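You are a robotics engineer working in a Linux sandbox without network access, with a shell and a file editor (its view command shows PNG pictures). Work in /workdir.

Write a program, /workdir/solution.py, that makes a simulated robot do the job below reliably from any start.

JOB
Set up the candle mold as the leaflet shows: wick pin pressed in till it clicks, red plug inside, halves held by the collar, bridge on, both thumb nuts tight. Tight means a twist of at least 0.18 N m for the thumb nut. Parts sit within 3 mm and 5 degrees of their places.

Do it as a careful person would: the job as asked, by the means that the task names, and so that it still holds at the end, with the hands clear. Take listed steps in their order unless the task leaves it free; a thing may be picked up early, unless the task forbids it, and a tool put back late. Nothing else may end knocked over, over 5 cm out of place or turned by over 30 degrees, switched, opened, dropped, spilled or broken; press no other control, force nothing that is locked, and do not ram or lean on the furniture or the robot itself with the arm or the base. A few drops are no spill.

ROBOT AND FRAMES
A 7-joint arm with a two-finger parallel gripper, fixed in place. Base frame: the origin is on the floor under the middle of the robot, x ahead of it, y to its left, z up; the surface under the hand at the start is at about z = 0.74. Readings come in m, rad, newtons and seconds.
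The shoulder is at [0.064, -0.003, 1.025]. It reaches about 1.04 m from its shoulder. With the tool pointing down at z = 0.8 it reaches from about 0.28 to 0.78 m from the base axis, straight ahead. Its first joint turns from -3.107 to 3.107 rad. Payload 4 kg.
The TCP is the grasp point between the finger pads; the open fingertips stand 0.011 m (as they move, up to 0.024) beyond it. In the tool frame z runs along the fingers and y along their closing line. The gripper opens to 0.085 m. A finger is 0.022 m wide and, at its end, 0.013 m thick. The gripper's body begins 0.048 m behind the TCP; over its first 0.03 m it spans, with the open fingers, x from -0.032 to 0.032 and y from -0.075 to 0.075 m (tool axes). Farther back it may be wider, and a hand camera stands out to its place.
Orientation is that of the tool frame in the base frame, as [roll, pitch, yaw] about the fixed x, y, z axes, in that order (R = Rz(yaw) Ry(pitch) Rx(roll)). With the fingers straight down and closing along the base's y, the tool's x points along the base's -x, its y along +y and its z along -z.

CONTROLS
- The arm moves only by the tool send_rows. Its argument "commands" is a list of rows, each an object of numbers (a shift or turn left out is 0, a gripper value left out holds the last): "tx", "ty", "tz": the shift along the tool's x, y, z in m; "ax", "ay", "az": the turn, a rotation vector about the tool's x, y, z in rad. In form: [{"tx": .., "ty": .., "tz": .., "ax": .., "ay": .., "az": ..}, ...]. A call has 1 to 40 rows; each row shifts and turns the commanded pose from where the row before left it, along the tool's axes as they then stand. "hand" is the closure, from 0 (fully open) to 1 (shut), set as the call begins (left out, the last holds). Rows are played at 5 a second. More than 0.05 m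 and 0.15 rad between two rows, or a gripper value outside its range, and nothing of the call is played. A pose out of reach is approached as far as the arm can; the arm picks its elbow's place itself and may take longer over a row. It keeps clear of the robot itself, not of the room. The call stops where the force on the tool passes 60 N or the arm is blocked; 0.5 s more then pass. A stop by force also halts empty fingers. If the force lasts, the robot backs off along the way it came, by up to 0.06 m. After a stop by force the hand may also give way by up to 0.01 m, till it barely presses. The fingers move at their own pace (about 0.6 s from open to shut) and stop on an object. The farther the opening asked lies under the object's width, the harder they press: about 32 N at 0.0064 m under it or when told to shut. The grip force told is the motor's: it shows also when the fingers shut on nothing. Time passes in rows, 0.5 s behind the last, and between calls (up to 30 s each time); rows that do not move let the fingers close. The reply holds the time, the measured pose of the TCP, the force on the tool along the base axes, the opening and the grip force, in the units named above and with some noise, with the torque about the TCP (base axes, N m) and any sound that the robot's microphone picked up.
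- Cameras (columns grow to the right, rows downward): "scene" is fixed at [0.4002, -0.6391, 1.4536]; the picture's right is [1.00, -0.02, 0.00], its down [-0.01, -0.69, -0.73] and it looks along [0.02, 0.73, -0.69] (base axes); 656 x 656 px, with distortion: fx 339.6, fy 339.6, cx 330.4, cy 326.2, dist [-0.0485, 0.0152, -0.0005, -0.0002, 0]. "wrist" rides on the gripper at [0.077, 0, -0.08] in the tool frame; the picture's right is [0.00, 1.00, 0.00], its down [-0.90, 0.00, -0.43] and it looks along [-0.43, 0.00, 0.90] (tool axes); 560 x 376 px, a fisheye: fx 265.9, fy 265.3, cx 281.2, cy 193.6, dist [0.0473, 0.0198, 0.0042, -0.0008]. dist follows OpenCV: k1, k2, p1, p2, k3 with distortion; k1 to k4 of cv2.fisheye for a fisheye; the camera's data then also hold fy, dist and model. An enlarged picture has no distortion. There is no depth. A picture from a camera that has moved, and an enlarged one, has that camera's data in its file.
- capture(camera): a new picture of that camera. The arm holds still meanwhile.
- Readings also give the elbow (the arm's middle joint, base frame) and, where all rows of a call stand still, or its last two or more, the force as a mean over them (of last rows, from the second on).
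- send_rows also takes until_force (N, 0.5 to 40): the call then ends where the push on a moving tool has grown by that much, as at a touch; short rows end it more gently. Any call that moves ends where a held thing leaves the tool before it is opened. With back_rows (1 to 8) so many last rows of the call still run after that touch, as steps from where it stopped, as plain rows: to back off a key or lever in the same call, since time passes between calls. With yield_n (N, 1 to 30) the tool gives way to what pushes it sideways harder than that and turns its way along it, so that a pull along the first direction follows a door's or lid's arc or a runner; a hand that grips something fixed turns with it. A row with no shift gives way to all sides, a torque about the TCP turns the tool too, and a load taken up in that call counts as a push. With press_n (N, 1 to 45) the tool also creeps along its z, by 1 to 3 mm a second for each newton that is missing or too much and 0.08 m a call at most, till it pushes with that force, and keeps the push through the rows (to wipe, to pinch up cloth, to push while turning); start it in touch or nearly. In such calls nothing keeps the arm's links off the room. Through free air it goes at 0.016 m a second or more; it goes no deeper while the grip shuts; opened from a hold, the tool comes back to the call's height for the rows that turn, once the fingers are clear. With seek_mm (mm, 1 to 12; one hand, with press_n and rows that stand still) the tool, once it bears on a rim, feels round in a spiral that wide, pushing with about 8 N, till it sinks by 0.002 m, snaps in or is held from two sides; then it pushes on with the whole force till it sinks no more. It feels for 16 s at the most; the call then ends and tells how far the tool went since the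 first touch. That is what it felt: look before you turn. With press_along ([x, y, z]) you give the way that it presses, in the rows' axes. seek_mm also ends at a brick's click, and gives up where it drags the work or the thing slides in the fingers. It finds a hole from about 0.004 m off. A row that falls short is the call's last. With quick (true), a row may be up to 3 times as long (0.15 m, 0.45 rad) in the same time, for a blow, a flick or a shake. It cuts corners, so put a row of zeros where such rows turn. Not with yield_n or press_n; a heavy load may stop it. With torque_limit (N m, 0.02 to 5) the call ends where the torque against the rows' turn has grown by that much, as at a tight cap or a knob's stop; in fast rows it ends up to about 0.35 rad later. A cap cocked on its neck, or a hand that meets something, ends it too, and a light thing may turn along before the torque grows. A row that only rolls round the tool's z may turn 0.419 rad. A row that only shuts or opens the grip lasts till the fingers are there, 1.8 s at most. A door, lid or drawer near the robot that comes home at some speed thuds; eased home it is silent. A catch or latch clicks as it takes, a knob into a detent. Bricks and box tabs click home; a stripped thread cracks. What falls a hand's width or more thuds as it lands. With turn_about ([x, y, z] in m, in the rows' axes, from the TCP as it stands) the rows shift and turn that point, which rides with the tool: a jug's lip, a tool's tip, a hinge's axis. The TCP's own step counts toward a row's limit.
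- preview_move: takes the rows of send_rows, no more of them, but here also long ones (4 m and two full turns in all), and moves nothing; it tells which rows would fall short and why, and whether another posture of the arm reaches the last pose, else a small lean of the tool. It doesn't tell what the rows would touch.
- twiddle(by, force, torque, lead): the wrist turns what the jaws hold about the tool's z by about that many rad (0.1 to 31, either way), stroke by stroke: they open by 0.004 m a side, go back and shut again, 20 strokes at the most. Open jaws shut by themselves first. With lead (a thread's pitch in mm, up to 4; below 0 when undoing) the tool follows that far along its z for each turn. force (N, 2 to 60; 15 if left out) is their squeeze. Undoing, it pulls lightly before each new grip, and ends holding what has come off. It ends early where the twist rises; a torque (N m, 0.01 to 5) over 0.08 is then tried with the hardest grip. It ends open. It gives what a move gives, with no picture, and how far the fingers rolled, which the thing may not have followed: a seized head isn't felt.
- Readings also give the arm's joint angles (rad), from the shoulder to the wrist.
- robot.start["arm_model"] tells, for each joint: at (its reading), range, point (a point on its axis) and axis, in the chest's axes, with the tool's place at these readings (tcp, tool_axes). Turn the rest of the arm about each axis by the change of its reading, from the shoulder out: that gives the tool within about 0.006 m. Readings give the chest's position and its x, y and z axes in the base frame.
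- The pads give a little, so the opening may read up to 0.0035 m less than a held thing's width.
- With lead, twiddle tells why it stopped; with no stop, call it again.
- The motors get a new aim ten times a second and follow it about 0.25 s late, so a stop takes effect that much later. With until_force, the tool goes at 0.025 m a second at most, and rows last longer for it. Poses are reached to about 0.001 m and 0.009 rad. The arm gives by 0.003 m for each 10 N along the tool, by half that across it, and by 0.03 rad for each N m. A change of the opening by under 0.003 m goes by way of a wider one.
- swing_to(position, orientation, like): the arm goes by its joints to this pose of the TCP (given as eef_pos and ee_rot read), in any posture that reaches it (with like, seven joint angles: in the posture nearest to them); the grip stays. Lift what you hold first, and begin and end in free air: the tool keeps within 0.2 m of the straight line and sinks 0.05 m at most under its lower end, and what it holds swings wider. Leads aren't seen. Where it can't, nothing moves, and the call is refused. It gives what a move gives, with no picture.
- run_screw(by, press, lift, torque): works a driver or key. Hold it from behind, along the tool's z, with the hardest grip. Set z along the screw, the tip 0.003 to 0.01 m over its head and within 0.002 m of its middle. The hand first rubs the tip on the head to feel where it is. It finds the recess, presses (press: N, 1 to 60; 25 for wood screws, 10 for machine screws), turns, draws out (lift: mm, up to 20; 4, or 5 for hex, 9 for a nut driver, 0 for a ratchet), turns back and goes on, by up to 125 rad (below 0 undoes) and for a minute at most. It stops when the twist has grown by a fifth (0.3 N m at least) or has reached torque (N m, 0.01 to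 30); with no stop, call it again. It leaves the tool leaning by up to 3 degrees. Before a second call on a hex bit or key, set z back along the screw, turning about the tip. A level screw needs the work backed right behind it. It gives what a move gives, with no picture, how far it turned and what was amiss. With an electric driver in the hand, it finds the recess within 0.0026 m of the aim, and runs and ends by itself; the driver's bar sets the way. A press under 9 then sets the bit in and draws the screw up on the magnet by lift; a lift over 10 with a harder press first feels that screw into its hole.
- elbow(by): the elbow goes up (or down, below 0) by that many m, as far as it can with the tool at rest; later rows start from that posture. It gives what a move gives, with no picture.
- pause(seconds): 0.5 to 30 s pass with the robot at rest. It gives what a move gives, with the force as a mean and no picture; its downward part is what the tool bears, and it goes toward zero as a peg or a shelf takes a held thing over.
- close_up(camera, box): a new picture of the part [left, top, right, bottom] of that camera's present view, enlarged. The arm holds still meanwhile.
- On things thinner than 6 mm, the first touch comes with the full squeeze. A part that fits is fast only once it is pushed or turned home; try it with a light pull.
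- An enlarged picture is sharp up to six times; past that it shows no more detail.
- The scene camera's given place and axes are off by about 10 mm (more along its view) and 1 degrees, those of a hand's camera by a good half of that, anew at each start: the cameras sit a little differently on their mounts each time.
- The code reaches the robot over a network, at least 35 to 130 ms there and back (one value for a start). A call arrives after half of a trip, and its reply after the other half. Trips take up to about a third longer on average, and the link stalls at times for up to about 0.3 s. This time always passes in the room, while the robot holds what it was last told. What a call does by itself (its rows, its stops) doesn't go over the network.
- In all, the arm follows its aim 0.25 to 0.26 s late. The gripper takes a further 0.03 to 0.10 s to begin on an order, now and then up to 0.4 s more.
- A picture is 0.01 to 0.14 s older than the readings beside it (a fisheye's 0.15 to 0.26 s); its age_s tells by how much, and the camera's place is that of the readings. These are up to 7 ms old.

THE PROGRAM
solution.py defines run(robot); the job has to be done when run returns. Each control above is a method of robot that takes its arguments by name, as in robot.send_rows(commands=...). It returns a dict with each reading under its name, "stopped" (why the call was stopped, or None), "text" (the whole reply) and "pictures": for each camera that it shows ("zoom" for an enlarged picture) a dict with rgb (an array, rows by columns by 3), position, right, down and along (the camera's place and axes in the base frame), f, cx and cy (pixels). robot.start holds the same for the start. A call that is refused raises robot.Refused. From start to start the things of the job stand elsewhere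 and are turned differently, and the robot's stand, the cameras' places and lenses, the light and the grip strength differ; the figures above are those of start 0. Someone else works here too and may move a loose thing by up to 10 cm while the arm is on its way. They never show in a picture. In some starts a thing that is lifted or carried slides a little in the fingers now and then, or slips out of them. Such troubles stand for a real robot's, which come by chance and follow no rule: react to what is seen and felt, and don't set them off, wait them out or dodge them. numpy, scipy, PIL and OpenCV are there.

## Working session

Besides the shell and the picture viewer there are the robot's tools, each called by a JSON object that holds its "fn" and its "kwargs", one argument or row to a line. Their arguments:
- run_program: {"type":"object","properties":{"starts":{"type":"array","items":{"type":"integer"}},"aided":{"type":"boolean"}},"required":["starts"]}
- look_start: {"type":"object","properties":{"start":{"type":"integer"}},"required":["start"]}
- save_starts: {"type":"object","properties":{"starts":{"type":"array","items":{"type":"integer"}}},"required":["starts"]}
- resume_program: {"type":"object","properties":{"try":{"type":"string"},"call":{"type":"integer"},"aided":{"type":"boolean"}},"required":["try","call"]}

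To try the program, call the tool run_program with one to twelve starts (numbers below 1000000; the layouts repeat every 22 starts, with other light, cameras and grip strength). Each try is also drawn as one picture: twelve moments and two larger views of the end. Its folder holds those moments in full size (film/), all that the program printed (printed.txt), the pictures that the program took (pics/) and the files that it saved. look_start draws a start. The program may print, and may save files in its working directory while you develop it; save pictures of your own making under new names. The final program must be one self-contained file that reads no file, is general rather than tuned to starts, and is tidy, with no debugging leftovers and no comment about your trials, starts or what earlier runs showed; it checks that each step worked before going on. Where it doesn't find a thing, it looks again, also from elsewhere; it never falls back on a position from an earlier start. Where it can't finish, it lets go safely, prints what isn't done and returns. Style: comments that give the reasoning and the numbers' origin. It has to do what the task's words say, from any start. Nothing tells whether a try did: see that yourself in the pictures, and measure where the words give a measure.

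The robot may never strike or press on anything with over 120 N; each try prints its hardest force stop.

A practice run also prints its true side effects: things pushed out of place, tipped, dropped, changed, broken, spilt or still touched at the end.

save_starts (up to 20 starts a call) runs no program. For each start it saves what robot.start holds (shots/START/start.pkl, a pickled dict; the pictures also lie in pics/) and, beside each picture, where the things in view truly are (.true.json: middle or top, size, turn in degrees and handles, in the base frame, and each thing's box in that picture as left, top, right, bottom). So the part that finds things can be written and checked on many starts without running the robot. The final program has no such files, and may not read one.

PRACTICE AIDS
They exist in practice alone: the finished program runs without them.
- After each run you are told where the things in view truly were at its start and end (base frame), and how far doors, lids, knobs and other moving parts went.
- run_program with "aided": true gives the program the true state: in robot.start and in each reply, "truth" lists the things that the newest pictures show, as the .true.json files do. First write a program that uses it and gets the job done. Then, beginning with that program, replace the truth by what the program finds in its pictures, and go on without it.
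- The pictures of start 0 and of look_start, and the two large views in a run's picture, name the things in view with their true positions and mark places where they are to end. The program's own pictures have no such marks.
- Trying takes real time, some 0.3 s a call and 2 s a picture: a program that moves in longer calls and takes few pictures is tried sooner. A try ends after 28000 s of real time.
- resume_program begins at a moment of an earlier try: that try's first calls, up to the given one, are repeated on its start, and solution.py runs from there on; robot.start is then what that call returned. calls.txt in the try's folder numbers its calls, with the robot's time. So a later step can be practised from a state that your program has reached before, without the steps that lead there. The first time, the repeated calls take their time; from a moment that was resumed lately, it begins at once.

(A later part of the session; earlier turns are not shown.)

View /tmp/m.png

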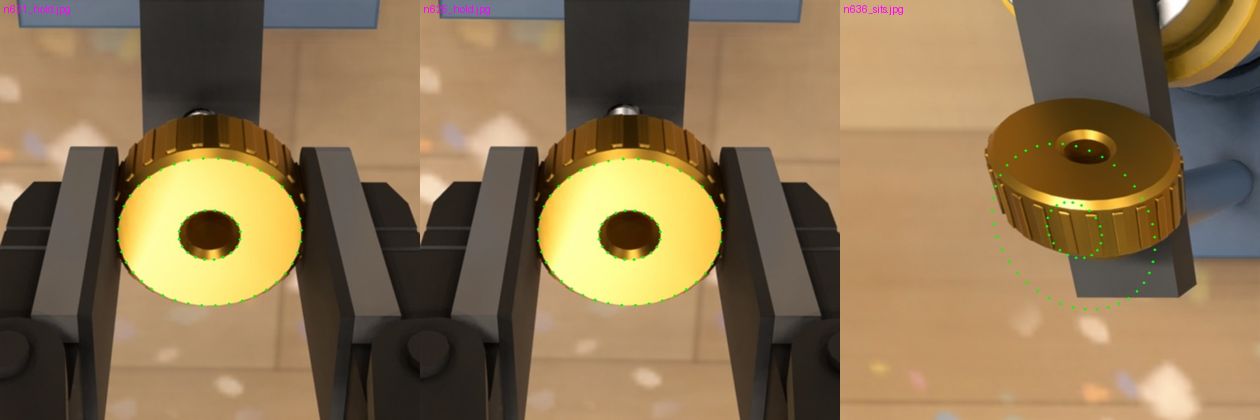

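```bash
cd /workdir/dev; ls; wc -l p*.py; cat build.sh; cat scen.py
```

```text
an1.py
an2.py
ba1.py
ba2.py
build.sh
c1.py
calib.pkl
calls.py
cov.py
data.py
devlog.py
drops.py
e1.py
e10.py
e11.py
e12.py
e2.py
e3.py
e4.py
e5.py
e6.py
e7.py
e8.py
e9.py
ed.py
exp_drop.py
f1.py
f2.py
f3.py
f4.py
far.py
hem.py
hem2.py
hem3.py
hem4.py
last.sh
lay.py
lh1.py
lh2.py
lo1.py
meas.py
mock.py
mock2.py
mock3.py
mont.py
nt.sh
p1_base.py
p2_fit.py
p3_parts.py
p4_eyes.py
p5_job.py
p5_job_v1.py
pics.py
scen.py
scen_inj.py
sum.py
t1.py
t2.py
t3.py
t4.py
t5.py
t6.py
t7.py
tr1.py
v1
v1.py
v2
v2.py
v3
v3.py
v4
v4.py
vis0.py
x0.py
x005_cam.pkl
x005_eef.pkl
x1.py
   179 p1_base.py
   100 p2_fit.py
   287 p3_parts.py
   277 p4_eyes.py
   816 p5_job.py
   499 p5_job_v1.py
    22 pics.py
  2180 total
#!/bin/bash
cd /workdir/dev
if [ "$1" = final ]; then cat p1_base.py p2_fit.py p3_parts.py p4_eyes.py p5_job.py | grep -v '# dev$' > ../solution.py
else cat p1_base.py p2_fit.py p3_parts.py p4_eyes.py p5_job.py devlog.py scen.py > ../solution.py; fi
python3 -c "exec(open('../solution.py').read())" && wc -l ../solution.py
def _scenario(rng):
    names=[k.name for k in (Pin,Plug,Half,Collar,Bridge,Nut)]
    _INJ.append([Nut.name,'present',2,round(rng.uniform(.3,.9),2)])
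    _INJ.append([Nut.name,'check_foot',0,round(rng.uniform(.88,1),2)])
    for k in rng.choice(5,1,p=np.array([1,1.5,2,1.2,1.3])/7):
        ph=[('check_foot',0),('check_foot',1),('present',2),('present',3),('bring',0)][rng.choice(5,p=[.4,.3,.15,.08,.07])]
        _INJ.append([names[k],*ph,round(rng.uniform(.7,1),2)])
    note('inject',str(_INJ))
```

```bash
cd /workdir/dev; cat p1_base.py
```

```text
"""Sets up the candle mold: pin, plug, two halves, collar, bridge, two thumb nuts."""
from collections import Counter, namedtuple
from itertools import product

import cv2
import numpy as np
from scipy.optimize import least_squares, minimize
from scipy.spatial import ConvexHull, cKDTree
from scipy.spatial.transform import Rotation

X, Y, Z = np.eye(3)
inv, norm = np.linalg.inv, np.linalg.norm


# ---------------------------------------------------------------- poses (4 x 4)

def pose(at=(0, 0, 0), turn=(0, 0, 0)):
    """The pose with its origin at `at`, turned by a rotation vector."""
    T = np.eye(4)
    T[:3, :3], T[:3, 3] = Rotation.from_rotvec(turn).as_matrix(), at
    return T


def placed(T, at):
    """The pose turned like T with its origin at `at`."""
    return pose(at - T[:3, 3]) @ T


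def apply(T, points):
    return points @ T[:3, :3].T + T[:3, 3]


def rotvec(T):
    return Rotation.from_matrix(T[:3, :3]).as_rotvec()


def upending(direction):
    """The shortest turn that makes a direction point upward."""
    return pose(turn=Rotation.align_vectors([Z], [direction])[0].as_rotvec())


def hand(yaw, tilt=0.0):
    """Fingers down with the camera towards `yaw`; a tilt leans their tips that way too."""
    return pose(turn=yaw * Z) @ pose(turn=np.pi * X) @ pose(turn=tilt * Y)


def heading(T):
    """The yaw of a hand pose, read off its closing line, which a tilt leaves alone."""
    return np.arctan2(T[0, 1], -T[1, 1])


def levelled(T):
    return placed(hand(heading(T)), T[:3, 3])


def wrap(angle):
    return (angle + np.pi) % (2 * np.pi) - np.pi


# ---------------------------------------------------------------- the arm

# From the arm model: first axis at shoulder height; upper arm, forearm, wrist to TCP.
SHOULDER, UPPER, FORE, WRIST = np.array([0.06, 0.0, 1.025]), 0.4208, 0.3144, 0.3095
REACH = 0.728           # the stretched arm's 0.735 m, less a slightly bent elbow
OPEN = 0.085


def azimuth(point):
    return np.arctan2(point[1], point[0] - SHOULDER[0])


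def posture(T):
    """Shoulder-to-wrist span, bend of the wrist and last joint for a pose, elbow up."""
    wrist = T[:3, 3] - WRIST * T[:3, 2]
    span, az = norm(wrist - SHOULDER), azimuth(wrist)
    elbow = np.arccos(np.clip((span**2 - UPPER**2 - FORE**2) / (2 * UPPER * FORE), -1, 1))
    rise = np.arcsin((wrist - SHOULDER)[2] / span) - np.arctan2(
        UPPER * np.sin(elbow), FORE + UPPER * np.cos(elbow))
    forearm = np.array([np.cos(rise) * np.cos(az), np.cos(rise) * np.sin(az), np.sin(rise)])
    hinge = np.cross(forearm, T[:3, 2])
    bend = np.arccos(forearm @ T[:3, 2]) * np.sign(hinge @ [-np.sin(az), np.cos(az), 0])
    return span, bend, np.arctan2(hinge @ T[:3, 0], -hinge @ T[:3, 1])


def reachable(T, least_bend=0.3):
    """Within reach, the wrist bent clear of its flip, the joints short of their stops."""
    span, bend, roll = posture(T)
    return 0.27 < span < REACH and least_bend < bend < 2.0 and abs(roll) < 2.85


def drawn_in(T):
    """T, moved towards the robot as far as it lies out of reach."""
    arm = T[:3, 3] - WRIST * T[:3, 2] - SHOULDER
    over = norm(arm[:2]) - np.sqrt((REACH - 0.002)**2 - arm[2]**2)
    return pose(-max(over, 0) * arm * [1, 1, 0] / norm(arm[:2])) @ T


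def fingertip(width):
    """How far the tips stand beyond the TCP: they swing on links 57.5 mm long."""
    return -0.033 + np.sqrt(0.0575**2 - (width / 2 - 0.0057)**2)


class Arm:
    def __init__(self, robot):
        self.robot, self.clicked = robot, False
        self.read(robot.start if "eef_pos" in robot.start else robot.pause(seconds=0.5))

    def read(self, reply):
        """Takes in a reply, and tells why the call was stopped."""
        self.reply, self.width = reply, reply["gripper_width"]
        self.tool = pose(reply["eef_pos"], Rotation.from_euler("xyz", reply["ee_rot"]).as_rotvec())
        sound = reply["text"].partition("heard:")[2].partition("\n")[0]
        self.clicked |= "snap" in sound or "click" in sound
        return reply["stopped"] or ""

    def go(self, *way, step=0.04, still=0, **options):
        """Straight lines through the poses; `still` rows of rest follow. Tells why it stopped."""
        rows, now = [], self.tool
        for goal in way:
            shift, turn = goal[:3, 3] - now[:3, 3], rotvec(inv(now) @ goal)
            count = int(max(norm(shift) / step, norm(turn) / 0.14)) + 1
            for _ in range(count):
                row = [*(shift / count @ now[:3, :3]), *(turn / count)]
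                rows.append(dict(zip(("tx", "ty", "tz", "ax", "ay", "az"), map(float, row))))
                now = now @ pose(row[:3], row[3:])
        rows += [{"tx": 0.0}] * still
        for first in range(0, len(rows), 40):
            if stop := self.read(self.robot.send_rows(commands=rows[first:first + 40], **options)):
                return stop
        return ""

    def sweep(self, goal):
        """Poses from here to a goal that turn the way which keeps the last joint off its stop."""
        start = self.tool
        wanted = (posture(goal)[2] - self.reply["joint angles"][6]
                  + azimuth(goal[:3, 3]) - azimuth(start[:3, 3]))
        swing = wanted + wrap(heading(goal) - heading(start) - wanted)
        rest = rotvec(inv(start) @ pose(turn=-swing * Z) @ goal)
        shift = goal[:3, 3] - start[:3, 3]
        count = int(max(norm(shift) / 0.04, (abs(swing) + norm(rest)) / 0.135)) + 1
        return [placed(pose(turn=t * swing * Z) @ start @ pose(turn=t * rest),
                       start[:3, 3] + t * shift) for t in np.arange(1, count + 1) / count]

    def grip(self, width):
        self.go(still=3, hand=closure(width))


def closure(width):
    return float(np.clip(1 - width / OPEN, 0, 1))


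# ---------------------------------------------------------------- the hand's camera

MOUNT = pose([0.077, 0, -0.0794]) @ pose(turn=np.pi / 2 * Z) @ pose(turn=-0.445 * X)


def looking_at(point, distance, yaw, tilt):
    """The hand pose that shows a point 0.15 rad above the picture's middle, off the fingers."""
    T = hand(yaw, tilt)
    return placed(T, point - apply(T @ MOUNT, distance * np.array([0, -0.149, 0.989])))


class View:
    """One picture of the hand's camera, with the tool's pose at that moment."""

    def __init__(self, picture, tool):
        self.rgb = cv2.GaussianBlur(picture["rgb"].astype(np.float32), (0, 0), 0.8)
        self.tool, self.fisheye = tool, picture.get("dist")
        self.focal = np.array([picture["f"], picture.get("fy", picture["f"])])
        self.middle = np.array([picture["cx"], picture["cy"]])

    def project(self, points):
        """Pixels of points given in the camera's frame."""
        flat = points[..., :2] / np.maximum(points[..., 2:], 1e-3)
        if self.fisheye is not None:
            r = norm(flat, axis=-1, keepdims=True) + 1e-9
            angle = np.arctan(r)
            flat = flat / r * angle * np.polyval([*self.fisheye[::-1], 1], angle**2)
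        return self.middle + self.focal * flat
```

```bash
cd /workdir/dev; cat p2_fit.py p3_parts.py
```

```text
# ---------------------------------------------------------------- outlines and their fit
# An outline is an array with a row for each point: place, direction (the inside lies to its
# left, seen from above) and the RGB weights that are higher inside than outside.

BLUE, RED, YELLOW, WHITE = (-1, 0, 1), (1, -1, 0), (0, 1.3, -1.3), (-0.4, 0, 1)
BRASS, DARK, ANY = (0.3, 0, -1), (-0.7, -0.3, 0), (0, 0, 0)


def arc(radius, z, colour, at=(0, 0), span=np.pi, count=40):
    """A level arc that reaches `span` to either side of +x; a radius below 0 makes it a hole."""
    a = span * ((np.arange(count) + 0.5) * 2 / count - 1)
    out = np.c_[np.cos(a), np.sin(a), 0 * a]
    return np.c_[np.r_[at, z] + abs(radius) * out, np.sign(radius) * np.cross(Z, out),
                 np.tile(colour, (count, 1))]


def line(a, b, colour, count):
    t = (np.arange(count)[:, None] + 0.5) / count
    along = np.subtract(b, a)
    return np.c_[a + t * along, np.tile([*along / norm(along), *colour], (count, 1))]


def box(x0, x1, y0, y1, z, colour, spacing):
    corners = np.array([(x0, y0, z), (x1, y0, z), (x1, y1, z), (x0, y1, z), (x0, y0, z)])
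    return np.vstack([line(a, b, colour, int(norm(b - a) / spacing) + 2)
                      for a, b in zip(corners, corners[1:])])


def far(edges, eye, side=1):
    """The top edges whose wall faces away from the eye: they stand against the background."""
    wall = np.cross(edges[:, 3:6], Z)
    return edges[side * ((eye - edges[:, :3]) * wall).sum(1) < 0]


def prism(top, bottom, eye):
    """The silhouette of upright walls: their top on the far side, their bottom on the near."""
    low = top.copy()
    low[:, 2] = bottom
    return np.vstack([far(top, eye), far(low, eye, -1)])


def match(view, seen, edges, reach):
    """For an outline at pose `seen` in the camera's frame: the strongest edge across each point.

    Gives the points that have one, its pixel, its normal scaled to metres per pixel, and how
    many points lie in the picture at all.
    """
    points = apply(seen, edges[:, :3])
    pixel = view.project(points)
    inside = ((pixel > 2) & (pixel < np.array(view.rgb.shape[1::-1]) - 3)).all(1)
    if not inside.any():
        return np.zeros((0, 3)), np.zeros((0, 2)), np.zeros((0, 2)), 0
    edges, points, pixel = edges[inside], points[inside], pixel[inside]
    along = view.project(apply(seen, edges[:, :3] + 1e-4 * edges[:, 3:6])) - pixel
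    normal = np.c_[-along[:, 1], along[:, 0]] / norm(along, axis=1, keepdims=True)
    scale = points[:, 2:] / view.focal[0]
    limit = max(2.5, reach / np.median(scale))
    steps = np.arange(-limit - 1.5, limit + 1.6, 0.5)
    probe = (pixel[:, None] + steps[:, None] * normal[:, None]).astype(np.float32)
    profile = cv2.remap(view.rgb, probe, None, cv2.INTER_CUBIC, borderMode=cv2.BORDER_REPLICATE)
    change = profile[:, :-4] - profile[:, 4:]
    weights = edges[:, None, 6:]
    strength = np.where(weights.any(2), (change * weights).sum(2), norm(change, axis=2) / 2)
    best, each = strength[:, 1:-1].argmax(1) + 1, np.arange(len(edges))
    before, peak, after = (strength[each, best + k] for k in (-1, 0, 1))
    offset = steps[best + 2] + 0.25 * (before - after) / np.minimum(before - 2 * peak + after, -1e-6)
    good = (peak > 5) & (peak >= before) & (peak >= after)    # the grain is 2 to 3 grey levels
    found = pixel + offset[:, None] * normal
    return edges[good, :3], found[good], (normal * scale)[good], len(edges)


def fit(views, outline, model, spread, reaches):
    """Fits parameters, of the given prior spread about 0, so that an outline meets the pictures.

    model(parameters, view) is the outline's pose in that camera's frame. Each round looks for
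    edges within the next of the `reaches`. Gives the parameters and the share of the outline
    that ends within 0.3 mm of an edge.
    """
    free, values = np.flatnonzero(spread), np.zeros(len(spread))
    for reach in reaches:
        poses = [model(values, view) for view in views]
        matches = [match(view, seen, outline(inv(seen)[:3, 3]), reach)
                   for view, seen in zip(views, poses)]

        def gaps(guess):
            values[free] = guess * np.take(spread, free)
            return np.concatenate([
                ((view.project(apply(model(values, view), points)) - found) * normal).sum(1)
                for view, (points, found, normal, _) in zip(views, matches)])

        def cost(guess):
            # Cauchy's loss lets stray edges go; neighbours err alike, so 4 points count as one.
            gap = gaps(guess) / (reach / 5)
            return np.r_[guess, np.sign(gap) * np.sqrt(np.log1p(gap**2)) * reach / 5 / 0.0002]

        best = least_squares(cost, values[free] / np.take(spread, free), max_nfev=12).x
        share = (abs(gaps(best)) < 0.0003).sum() / max(sum(m[3] for m in matches), 1)
    return values, share


# ---------------------------------------------------------------- the parts
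# Sizes are measured on enlarged pictures and by the fingers. A part's frame lies in the middle
# of its underside, the foot's on top of its plate with the posts along y.

PLATE, POST, SHOULDERS, STUDS = 0.0155, 0.052, 0.080, 0.1025
PIN_DEPTH = 0.011
ROUND = np.radians(np.arange(0, 360, 10))

# The middle of the pads, their closing line, the opening that they read, and a merit of its own.
Grip = namedtuple("Grip", "at across width bonus", defaults=(0.0,))


def both_ways(at, across, width, bonus=0.0):
    return [Grip(at, side * np.array(across), width, bonus) for side in (1, -1)]


def turned(profile, angles=np.arange(16) * np.pi / 8, y=0):
    """The corners of a profile of (radius, z) in mm, turned about an upright axis."""
    return np.array([(r * np.cos(a), r * np.sin(a) + y, z) for r, z in profile for a in angles]) / 1e3


def block(*spans):
    return np.array(list(product(*spans))) / 1e3


def wall(inner, outer, height, span, count):
    angles = np.linspace(-span, span, 2 * count + 1)
    return [turned(product((inner, outer), (0, height)), angles[k:k + 3])
            for k in range(0, 2 * count, 2)]


class Part:
    """A kind of part. Each has a name, a height, the size of a picture that holds it, and:

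    pieces: convex solids that make it up       marks: edges to search for when it stands upright
    outline(eye): edges to measure it by        held, seated: those that show in the hand, in place
    grips: those in which it can be put on      catches: others, to shift it or to stand it up
    """
    turns = [0]         # the yaws to search in
    alike = ROUND       # the turns that leave it the same
    flips = False       # whether it is the same upside down
    tilts = [0.0]       # of the hand that puts it on
    play = np.array([0.003, 0.0005, 0.002, 0.01, 0.04, 0.02])    # its shifts and turns in the hand
    catches, last_grips, skirt = [], [], np.zeros((0, 3))

    def __init_subclass__(cls):
        """Fills the pieces with a cloud of points 5 mm apart, to keep the hand away from."""
        cls.corners = np.vstack(cls.pieces)
        between = np.vstack([(t * piece + (1 - t) * piece[:, None]).reshape(-1, 3)
                             for piece in cls.pieces for t in np.linspace(0, 0.5, 12)])
        spaced = np.unique(between // 0.005, axis=0, return_index=True)[1]
        cls.cloud = np.vstack([cls.corners, between[spaced], cls.skirt])

    @classmethod
    def held(cls, eye):
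        return cls.outline(eye)

    seated = held


class Foot(Part):
    name, height, size = "foot", STUDS, 0.22
    turns = np.radians(np.arange(-90, 90, 4))
    # The posts alone can hide a part; the plate and its ring are low.
    pieces = [turned([(r, 0), (r, z)], y=y) for y in (-52, 52) for r, z in ((6, 80), (2.5, 102.5))]
    marks = box(-0.05, 0.05, -0.075, 0.075, 0, BLUE, 0.004)
    skirt = np.vstack([marks[:, :3], turned([(23.8, 6.5), (29.4, 6.5)], ROUND)])
    studs = np.vstack([arc(radius, z, ANY, (0, y), count=14) for y in (-POST, POST)
                       for radius, z in ((0.002, STUDS), (0.0056, SHOULDERS))])

    @staticmethod
    def plate(eye):
        return far(Foot.marks, eye)

    @staticmethod
    def outline(eye):
        return np.vstack([Foot.plate(eye), Foot.studs])


class Pin(Part):
    name, height, size, colour = "wick pin", 0.115, 0.15, YELLOW
    pieces = [turned([(1.8, 0), (2.5, 1), (2.5, 110), (0.8, 115)])]
    marks = np.vstack([arc(0.0025, z, BRASS, count=12) for z in np.linspace(0.03, 0.105, 5)])
    grips = [Grip((0, 0, 0.0915), Y, 0.005)]
    catches = [Grip((0, 0, z), Y, 0.005, -0.03 * abs(z - 0.06)) for z in (0.104, 0.06, 0.03, 0.007)]
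    tilts = [-0.5, -0.65]       # so the hand reaches farther and sees the pin from the side
    # A picture can't tell a slide along the pin from a swing of its end; a touch tells the slide.
    play = np.array([0, 0.0005, 0, 0.02, 0.03, 0])

    @staticmethod
    def sides(eye, low, high):
        side = np.cross(Z, eye) / norm(eye[:2]) * 0.0025
        return np.vstack([line(side + low * Z, side + high * Z, BRASS, 30),
                          line(high * Z - side, low * Z - side, BRASS, 30)])

    @staticmethod
    def outline(eye):
        return Pin.sides(eye, 0.018, 0.107)

    @staticmethod
    def held(eye):
        return np.vstack([Pin.sides(eye, 0.002, 0.07), far(arc(0.0025, 0.0005, BRASS), eye, -1)])

    @staticmethod
    def upper_end(eye):
        return Pin.sides(eye, 0.07, 0.107)


class Plug(Part):
    name, height, size, colour, flips = "red plug", 0.018, 0.07, RED, True
    pieces = [turned([(16.5, 0), (18.5, 2), (18.5, 16), (16.5, 18)])]
    marks = arc(0.0184, 0.0154, RED, count=60)
    hole = arc(-0.0031, 0.0165, ANY, count=16)
    grips = [Grip((0, 0, 0.015), Y, 0.037)]
    catches = both_ways((0, 0, 0.009), Z, 0.018)

    @staticmethod
    def outline(eye):
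        return np.vstack([prism(Plug.marks, 0.002, eye), far(Plug.hole, eye)])


class Half(Part):
    """Its x points from the middle of the round to the apex of the wall."""
    name, height, size, colour = "mold half", 0.080, 0.12, WHITE
    turns, alike = ROUND, [0]
    pieces = wall(19.5, 22.8, 80, np.pi / 2, 5) + [
        block((0.5, 3.5), (side * 22, side * 30.6), (0, 47.3)) for side in (-1, 1)]
    marks = np.vstack([arc(radius, 0.080, WHITE, span=1.53) for radius in (0.0228, -0.0192)])
    edges = np.vstack([marks, box(0.0005, 0.0035, 0.0235, 0.0306, 0.0473, WHITE, 0.002),
                       box(0.0005, 0.0035, -0.0306, -0.0235, 0.0473, WHITE, 0.002),
                       line((0.0004, 0.0226, 0.080), (0.0004, 0.0194, 0.080), WHITE, 5),
                       line((0.0004, -0.0194, 0.080), (0.0004, -0.0226, 0.080), WHITE, 5)])
    # Above the flanges; the camera sees more of it from the hollow side. The last is held half a
    # finger behind the split, so that the fingers pass the one in place.
    grips, last_grips = ([Grip((x, 0, 0.064), Y, 0.0457, 0.003), Grip((x, 0, 0.064), -Y, 0.0457)]
                         for x in (0.003, 0.0115))
    # By the flanges; askew, as it lies rocked over on its back; by the wall.
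    catches = both_ways((0.002, 0, 0.03), Y, 0.061)
    catches += [grip for a in (-0.6, -0.3, 0.3, 0.6) for grip in both_ways(
        (0.004, 0.011 * np.sin(a), 0.064), (-np.sin(a), np.cos(a), 0), 0.044, -0.003 * abs(a))]
    catches += [grip for a in np.linspace(-0.9, 0.9, 7) for grip in both_ways(
        (0.019 * np.cos(a), 0.019 * np.sin(a), 0.068), (np.cos(a), np.sin(a), 0), 0.009)]

    @staticmethod
    def outline(eye):
        return Half.edges

    @staticmethod
    def held(eye):
        """Under the hand the rim mirrors the dark gripper, and may be darker than what's behind."""
        return np.c_[Half.edges[:, :6], Half.edges[:, 6:] * (Half.edges[:, 2:3] < 0.05)]


class Collar(Part):
    name, height, size, colour, flips = "collar", 0.018, 0.09, YELLOW, True
    pieces = wall(23.8, 29, 18, np.pi, 12)
    rim = arc(0.029, 0.0175, YELLOW, count=60)
    marks = np.vstack([rim, arc(-0.0235, 0.0165, YELLOW)])
    grips = [Grip((0, 0, 0.013), Y, 0.058)]
    catches = both_ways((0.0255, 0, 0.013), X, 0.008) + both_ways((0.026, 0, 0.009), Z, 0.018)

    @staticmethod
    def outline(eye):
        return prism(Collar.marks, 0.001, eye)

    @staticmethod
    def seated(eye):
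        return prism(Collar.rim, 0.001, eye)


class Bridge(Part):
    name, height, size, colour, flips = "bridge", 0.012, 0.18, DARK, True
    turns, alike = Foot.turns, [0, np.pi]
    pieces = [block((-66, 66), (-10, 10), (0, 12))]
    marks = box(-0.066, 0.066, -0.01, 0.01, 0.0115, DARK, 0.004)
    holes = np.vstack([arc(-0.0035, 0.012, ANY, (x, 0), count=12) for x in (-POST, 0, POST)])
    grips = [Grip((0, 0, 0.011), Y, 0.020)]
    # Off its middle; on its side, by its upper 7 mm.
    catches = [grip for x in (-0.04, 0, 0.04) for y, across, width in ((0, Y, 0.020), (0.011, Z, 0.012))
               for grip in both_ways((x, y, 0.006), across, width, -0.01 * abs(x))]

    @staticmethod
    def outline(eye):
        return np.vstack([prism(Bridge.marks, 0.0005, eye), Bridge.holes])


class Nut(Part):
    name, height, size, colour = "thumb nut", 0.016, 0.06, YELLOW
    pieces = [turned([(7.2, 0), (7.2, 6)]), turned([(13, 6), (14, 7), (14, 15), (13, 16)])]
    # The top mirrors the lamps, at times to white; the dark hole tells it from the beads.
    marks = np.vstack([arc(0.0135, 0.013, YELLOW), arc(0.003, 0.014, DARK, count=12)])
    grips = [Grip((0, 0, 0.0135), Y, 0.0278)]
    catches = both_ways((0, 0, 0.008), Z, 0.016)

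    @staticmethod
    def outline(eye):
        return np.vstack([arc(0.01295, 0.016, ANY), arc(-0.00437, 0.016, ANY, count=20)])


class Thing:
    """A part of some kind at a pose."""

    def __init__(self, kind, at, inspected=False):
        self.kind, self.pose, self.inspected = kind, at, inspected

    def cloud(self):
        return apply(self.pose, self.kind.cloud)

    def middle(self):
        return self.cloud().mean(0)

    def upright(self):
        return self.pose[2, 2] > 0.995


# ---------------------------------------------------------------- the hand on a part

# Tilted back farther, the camera meets the table; forward, the gripper's body does. The range
# is just over a quarter turn, which stands a lying part up.
BACK, FORWARD = -0.6, 1.0


def opening(grip):
    """8.5 mm to spare at each finger, and room for the camera to see between them."""
    return max(grip.width + 0.017, 0.028)


def gripping(part, grip, tilt):
    """The tool's pose for a grip on the part at this pose; the pads' middle is 8 mm up the tips."""
    y = part[:3, :3] @ grip.across
    tool = hand(np.arctan2(y[0], -y[1])) @ pose(turn=-np.arcsin(y[2]) * X) @ pose(turn=tilt * Y)
    return placed(tool, apply(part, np.array(grip.at))) @ pose((0.008 - fingertip(grip.width)) * Z)


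def tilt_of(grasp, up):
    """The hand's tilt once the direction `up` of the part that it holds so points upward."""
    return np.arctan2(grasp[:3, 0] @ up, -grasp[:3, 2] @ up)


def rests(kind, grasp, up):
    """The ways to lay a part down from a grasp, as (quarter turns still due, what points up)."""
    across = grasp[:3, 1]
    if kind is Bridge and abs(across[2]) > 0.7:
        # No tilt turns it flat; leant sideways well past its balance at 0.54 rad, it falls flat.
        yield 0, np.cos(0.75) * up + np.sin(0.75) * across
    side = np.cross(Z, across)
    ups = [up] if kind is Pin else [Z, -Z, up]
    if norm(side) > 0.5 and kind is not Bridge:
        ups[-1:] = side / norm(side), -side / norm(side)
    for up in ups:
        if abs(across @ up) < 0.4 and BACK - 0.01 < tilt_of(grasp, up) < FORWARD + 0.01:
            yield 1 - (abs(up[2]) if kind.flips else up[2]), up


def off_the_table(kind, grasp, width, ups):
    """The grasp, shifted till the fingertips stay 0.8 mm over the underside either way up."""
    tips = np.array([(x, 0, fingertip(width)) for x in (-0.011, 0.011)])
    for up in ups:
        short = (kind.corners @ up).min() + 0.0008 - (apply(grasp, tips) @ up).min()
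        grasp = pose(max(short, 0) * up) @ grasp
    return grasp


def hand_blocks(width):
    """The half of the hand at y > 0, as boxes from their lowest to their highest corner."""
    side, tip = width / 2, fingertip(width)
    return np.array([((-0.011, side, tip - 0.037), (0.011, side + 0.016, tip)),     # finger
                     ((-0.02, -0.02, -0.06), (0.02, side + 0.034, tip - 0.037)),     # its links
                     ((-0.034, -0.02, -0.2), (0.034, 0.075, -0.046)),                # body
                     ((-0.05, -0.02, -0.2), (0.05, 0.05, -0.078)),                   # wrist
                     ((0, -0.02, -0.2), (0.095, 0.03, -0.065))])                     # camera


def hand_corners(width):
    corners = np.vstack([list(product(*box.T)) for box in hand_blocks(width)])
    return np.vstack([corners, corners * (1, -1, 1)])


def clearance(tool, width, tops):
    """The room that the hand has, coming straight down to a pose between things with these tops."""
    columns = (tops - np.arange(0, 0.12, 0.01)[:, None, None] * Z).reshape(-1, 3)
    points = apply(inv(tool), columns[columns[:, 2] > tool[2, 3] - 0.04]).T
    points[1] = abs(points[1])
    return min(np.maximum(low - points, points - high).max(0).min(initial=1)
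               for low, high in hand_blocks(width)[..., None])
```

```bash
cd /workdir/dev; cat p4_eyes.py
```

```text
# ---------------------------------------------------------------- looking

CELL = 0.0015       # of the maps: about a pixel of a wide picture from 0.33 m
FOUND = 0.45        # a part scores 0.55 to 0.9; beads, drawings and other parts mostly below 0.4
EVEN = 0.4          # a likeness that speaks neither for a part nor against it


def plane(middle, half):
    """A grid of points (x, y) that reaches `half` to either side of the middle."""
    return np.dstack(np.meshgrid(*[np.arange(m - h, m + h, CELL) for m, h in zip(middle, half)]))


def ramp(x, low, high):
    return np.clip((x - low) / (high - low), 0, 1)


def paint(canvas, pixels, kind, value):
    """Paints the silhouette of a part whose corners lie at these pixels."""
    pixels, first = np.rint(np.clip(pixels, -2000, 2000) * 16).astype(np.int32), 0
    for piece in kind.pieces:
        cv2.fillConvexPoly(canvas, cv2.convexHull(pixels[first:first + len(piece)]), value, shift=4)
        first += len(piece)
    return canvas


class Eyes:
    """The hand's camera, and what its pictures tell."""

    def __init__(self, arm):
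        self.arm, self.mount = arm, MOUNT
        self.wood = self.blue = None        # the table's tone; how much bluer the foot's plate is
        self.lens = self.wide()

    def wide(self):
        return View(self.arm.robot.capture(camera="wrist")["pictures"]["wrist"], self.arm.tool)

    def zoom(self, point, size):
        """An enlarged picture of about that size round a point; six times is the sharpest."""
        seen = apply(inv(self.arm.tool @ self.mount), point)
        frame = np.array(self.lens.rgb.shape[1::-1])
        half = np.clip(self.lens.focal[0] * size / norm(seen) / 2, frame[0] / 12, frame[1] / 2 - 1)
        middle = np.clip(self.lens.project(seen), half, frame - half)
        reply = self.arm.robot.close_up(
            camera="wrist", box=[int(edge) for edge in (*(middle - half), *(middle + half))])
        return View(reply["pictures"]["zoom"], self.arm.tool)

    def pixels(self, view, points):
        return view.project(apply(inv(view.tool @ self.mount), points)).astype(np.float32)

    # ---- by edges: where exactly a part is

    def measure(self, views, outline, guess, spread, reach, pivot=0.0):
        """The pose near a guess at which an outline fits, and the share of it that does.

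        The spread is that of the shifts and turns along the guess's axes, about a point `pivot`
        up its z. Edges are first looked for within `reach`.
        """
        def moved(x):
            return guess @ pose(pivot * Z + x[:3], x[3:]) @ pose(-pivot * Z)

        x, share = fit(views, outline, lambda x, view: inv(view.tool @ self.mount) @ moved(x),
                       spread, np.geomspace(reach, 0.0007, 4))
        return moved(x), share

    def calibrate(self, views, foot):
        """Finds the camera's place on the hand, and its colours, from views round the foot."""
        spread = [0.02, 0.02, 0.003, 0.1] + [0.008] * 3 + [0.012] * 3
        self.mount = MOUNT
        for outline, reaches in ((Foot.plate, (0.025, 0.012, 0.005, 0.002)),
                                 (Foot.outline, (0.002, 0.0012, 0.0008, 0.0006))):
            x, share = fit(views, outline, lambda x, view: inv(
                view.tool @ self.mount @ pose(x[4:7], x[7:])) @ foot @ pose(x[:3], x[3] * Z),
                spread, reaches)
            foot, self.mount = foot @ pose(x[:3], x[3] * Z), self.mount @ pose(x[4:7], x[7:])

        def tone(points):
            return np.log(10 + np.median(np.vstack([
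                cv2.remap(view.rgb, self.pixels(view, apply(foot, points))[None], None,
                          cv2.INTER_LINEAR, borderMode=cv2.BORDER_REPLICATE)[0] for view in views]), 0))

        self.wood = tone(1.4 * Foot.marks[:, :3] - PLATE * Z)
        self.blue = (tone(0.8 * Foot.marks[:, :3]) - self.wood) @ np.float32(BLUE)
        return foot, share

    # ---- by wide pictures: what stands where

    def chart(self, views, images, grid, z):
        """From 0 to 1, how well the images of wide pictures agree on each point of a plane at z.

        What lies above or below the plane falls elsewhere in each picture and fades.
        """
        total, count = np.zeros((2, *grid.shape[:2]), np.float32)
        points = np.dstack([grid, np.full(grid.shape[:2], z)])
        for view, image in zip(views, images):
            pixel = self.pixels(view, points)
            u, v = pixel[..., 0], pixel[..., 1]
            # The open fingers fill the picture from row 235 down, but for the gap between them.
            clear = (abs(u - 280) < 276) & (v > 3) & (v < np.where(abs(u - 280) < 60, 315, 235))
            total += clear * cv2.remap(image, pixel, None, cv2.INTER_LINEAR)
            count += clear
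        return (total / (count + 0.1))**2

    def coloured(self, views, grid, z, colour):
        """The chart of a colour, as a ratio to the table's: that takes out the light and cast."""
        images = []
        for view in views:
            tone = np.log(view.rgb + 10)
            tone -= np.median(tone[:240, 140:420], axis=(0, 1))
            tone = tone @ np.float32(colour) if any(colour) else 1.5 * norm(np.diff(tone), axis=2)
            images.append(ramp(tone, 0, 0.4))
        return self.chart(views, images, grid, z)

    def search(self, views, kind, grid, z, count):
        """Up to `count` poses at height z where a kind's marks have their colour inside alone."""
        marks = kind.marks
        layers, layer_of = np.unique(marks[:, [2, 6, 7, 8]], axis=0, return_inverse=True)
        pad = int(norm(marks[:, :2], axis=1).max() / CELL) + 6
        maps = [np.pad(self.coloured(views, grid, z + up, colour), pad) for up, *colour in layers]
        at, inward = marks[:, 0] + 1j * marks[:, 1], 1j * (marks[:, 3] + 1j * marks[:, 4])
        # Each of the four sides has to show in each colour, so their scores are multiplied.
        quarter = np.rint(np.angle(inward) * 2 / np.pi) % 4
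        group_of = np.unique(np.c_[quarter, marks[:, 6:]], axis=0, return_inverse=True)[1]
        rows, columns = grid.shape[:2]
        scores = []
        for yaw in kind.turns:
            sums = np.zeros((group_of.max() + 1, rows, columns), np.float32)
            for depth, tally in ((0.0018, np.add), (-0.005, np.subtract)):
                probes = (at + depth * inward) * np.exp(1j * yaw) / CELL
                for probe, group, layer in zip(probes, group_of.ravel(), layer_of.ravel()):
                    r, c = round(probe.imag) + pad, round(probe.real) + pad
                    tally(sums[group], maps[layer][r:r + rows, c:c + columns], out=sums[group])
            sums /= np.bincount(group_of.ravel())[:, None, None]
            scores.append(np.exp(np.log(np.maximum(sums, 0.02)).mean(0)))
        best, turn, found = np.max(scores, 0), np.argmax(scores, 0), []
        while len(found) < count and best.max() > FOUND:
            cell = np.unravel_index(best.argmax(), best.shape)
            note("search", kind.name, best.max(), grid[cell])  # dev
            found.append(pose((*grid[cell], z), kind.turns[turn[cell]] * Z))
            best[norm(grid - grid[cell], axis=2) < 0.025] = 0
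        return found

    def clutter(self, views, grid, table):
        """The tops of whatever isn't coloured like the table and is wider than a spot of paint."""
        solid = (self.coloured(views, grid, table + 0.015, ANY) > 0.25).astype(np.uint8)
        solid = cv2.morphologyEx(solid, cv2.MORPH_OPEN, np.ones((9, 9), np.uint8))
        cells = grid[::4, ::4][solid[::4, ::4] > 0]
        return np.c_[cells, np.full(len(cells), table + 0.03)]

    # ---- by colour and silhouette: a part that has fallen and lies any way up

    def likeness(self, view, kind, known, hidden):
        """From 0 to 1, how much each pixel looks like the part; `hidden` on the known things."""
        r, g, b = np.moveaxis(np.log(view.rgb + 10) - self.wood, 2, 0)
        if kind.colour == RED:
            image = ramp(r - g, 0.1, 0.6)
        elif kind.colour == YELLOW:     # where it mirrors a lamp, it washes out to nearly white
            image = np.maximum(ramp(2 * g - r - b, 0.05, 0.45),
                               0.6 * ramp(view.rgb[..., 1], 225, 245) * (2 * g > r + b))
        else:                           # grey lies between the table's brown and the plate's blue
            grey = (b - r) / self.blue
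            image = np.minimum(ramp(grey, 0.05, 0.3), ramp(grey, 0.95, 0.7)) * (
                ramp(g, -0.9, -0.5) if kind.colour == WHITE else ramp(g, -0.2, -0.5))
        mask = np.zeros(image.shape, np.uint8)
        for thing in known:
            # A nut may lie on the bridge as well as behind it, and shows against its dark.
            shows = kind is Nut and thing.kind is Bridge
            paint(mask, self.pixels(view, apply(thing.pose, thing.kind.corners)), thing.kind, 2 - shows)
        mask = cv2.dilate(mask, None, iterations=2)
        return np.choose(mask, [image, np.maximum(image, hidden), hidden]).astype(np.float32)

    def glow(self, views, kind, known, grid, heights):
        """Charts of a part's colour off the known things, blurred so as to peak at its middle."""
        images = [self.likeness(view, kind, known, 0) for view in views]
        if kind is Pin:     # 4 pixels wide: drop what is wider, and widen it so the views overlap
            images = [cv2.dilate(cv2.morphologyEx(image, cv2.MORPH_TOPHAT, np.ones((7, 7))), None)
                      for image in images]
        return np.array([cv2.GaussianBlur(self.chart(views, images, grid, z), (0, 0),
                                          kind.size / 6 / CELL) for z in heights])

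    def novel(self, views, kind, known, first_look, spot):
        """The likeness in enlarged pictures of a spot on the table. It is just under even on the
        known things and on what had that colour from the first, as the leaflet and the beads may."""
        wides, things = first_look
        grid = plane(spot, (0.15, 0.15))
        before = self.chart(wides, [self.likeness(wide, kind, things, 0) for wide in wides], grid, spot[2])
        cells, images = np.float32(list(product((80, 120), repeat=2))), []
        for view in views:
            pixels = self.pixels(view, np.c_[grid[0, 0] + CELL * cells, np.full(4, spot[2])])
            old = cv2.warpPerspective(before, cv2.getPerspectiveTransform(cells, pixels),
                                      view.rgb.shape[1::-1]) > 0.25
            image = self.likeness(view, kind, known, EVEN - 0.05)
            images.append(np.minimum(image, EVEN - 0.05, out=image, where=old))
        return images

    def locate(self, views, images, kind, near, floor):
        """The pose near a point at which the part's silhouette best covers its likeness in all views.

        Also tells by how much the inside of the silhouette is more like the part than its fringe.
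        """
        centre = (kind.corners.min(0) + kind.corners.max(0)) / 2
        corners = kind.corners - centre
        # Turns are counted by how far they move the corners, so one step suits all six numbers.
        lever = np.maximum(np.sqrt((corners**2).mean(0).sum() - (corners**2).mean(0)), 0.005)
        cameras = [inv(view.tool @ self.mount) for view in views]
        sizes = [apply(camera, near)[2] / view.focal[0] for view, camera in zip(views, cameras)]
        area = ConvexHull(corners).area / 4         # the mean silhouette of a convex body

        def moved(x, T):
            return T @ pose(x[:3], x[3:] / lever)

        def laid(T, up):
            """T, turned the shortest way till its direction `up` points upward, and let down."""
            T = placed(upending(T[:3, :3] @ up) @ T, T[:3, 3])
            points = apply(T, corners)
            return pose((floor(points) - points[:, 2]).max() * Z) @ T

        def silhouettes(points, shapes, shrink):
            return [paint(np.zeros(shape, np.float32),
                          (view.project(apply(camera, points)) + 0.5) / shrink - 0.5, kind, 1)
                    for view, camera, shape in zip(views, cameras, shapes)]

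        def loss(x, T, maps, shrink, step):
            # It can't sink into the table or the plate, and it more likely rests on them than not.
            points = apply(moved(x, T), corners)
            gap = (points[:, 2] - floor(points)).min()
            cover = sum(map(np.vdot, silhouettes(points, [m.shape for m in maps], shrink), maps))
            return 30 * max(-gap - 0.0005, 0) + (0.02 + 4 * step) * ramp(gap, 0.0005, 0.005) - cover

        # From 120 orientations in coarse pictures to the best few in ever finer ones; poses that
        # look much alike are tried against each other. Blur would drown a thin part in its
        # background, so that counts for less in the coarse pictures.
        turns = Rotation.create_group("I").as_rotvec()
        poses = [pose(near, turn) @ pose(turn=0.35 * side * X) for turn in turns for side in (0, 1)]
        eighths = [k * np.pi / 4 * axis for k in range(1, 8) for axis in (X, Y)] + [np.pi * Z]
        for shrink, step, trials, keep, twins in (
                (9, 0.016, 30, 16, []), (7, 0.012, 120, 8, []), (5, 0.005, 150, 4, eighths),
                (3, 0.003, 200, 3, []), (2, 0.001, 200, 1, [np.pi * X]), (1, 0.0006, 200, 1, [])):
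            maps = []
            for image, size in zip(images, sizes):
                gain = np.maximum(image - EVEN, (image - EVEN) * min(0.003 / step, 1))
                gain = cv2.resize(gain, None, None, 1 / shrink, 1 / shrink, cv2.INTER_AREA)
                gain = cv2.GaussianBlur(gain, (0, 0), max(0.3, step / 4 / size / shrink))
                maps.append(gain * np.float32((size * shrink)**2 / area / len(views) / (1 - EVEN)))
            options = dict(maxfev=trials, xatol=step / 20, fatol=1e-3,
                           initial_simplex=step * np.eye(7, 6, -1))
            fits = [(minimize(loss, np.zeros(6), (T, maps, shrink, step), "Nelder-Mead",
                              options=options), T) for T in poses]
            fits.sort(key=lambda each: each[0].fun)
            poses = [moved(result.x, T) for result, T in fits[:keep]]
            poses += [poses[0] @ pose(turn=turn) for turn in twins]
            if twins:
                poses += [laid(poses[0], up) for up in (X, Y, Z, -X, -Y, -Z)]
        self.margin = round(float(-fits[0][0].fun), 2)  # dev
        points, contrast = apply(poses[0], corners), []
        for inside, image, size in zip(silhouettes(points, [m.shape for m in maps], 1), images, sizes):
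            fringe = cv2.dilate(inside, None, iterations=int(0.005 / size)) - inside
            contrast.append(np.vdot(inside / (inside.sum() + 1) - fringe / (fringe.sum() + 1), image))
        if kind is Pin:
            ends = [poses[0], poses[0] @ pose(turn=np.pi * X)]
            self.margin = [self.taper(views, images, T) for T in ends]  # dev
            poses = sorted(ends, key=lambda T: -self.taper(views, images, T))
        return poses[0] @ pose(-centre), np.mean(contrast)

    def taper(self, views, images, middle):
        """Over how long a stretch the pin thins out at the end that its middle's z points to."""
        across = np.cross(Z, middle[:3, 2])
        probes = np.array([apply(middle, (Pin.height / 2 + z) * Z)
                           + np.linspace(-0.006, 0.006, 49)[:, None] * across / norm(across)
                           for z in np.linspace(-0.011, 0.004, 31)])
        tapers = []
        for view, image in zip(views, images):
            widths = (cv2.remap(image, self.pixels(view, probes), None, cv2.INTER_LINEAR) > EVEN).sum(1)
            widths = np.minimum(widths / (widths[:6].mean() + 1), 1)
            tapers.append(((widths > 0.1) & (widths < 0.75)).sum())
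        return np.median(tapers)
```

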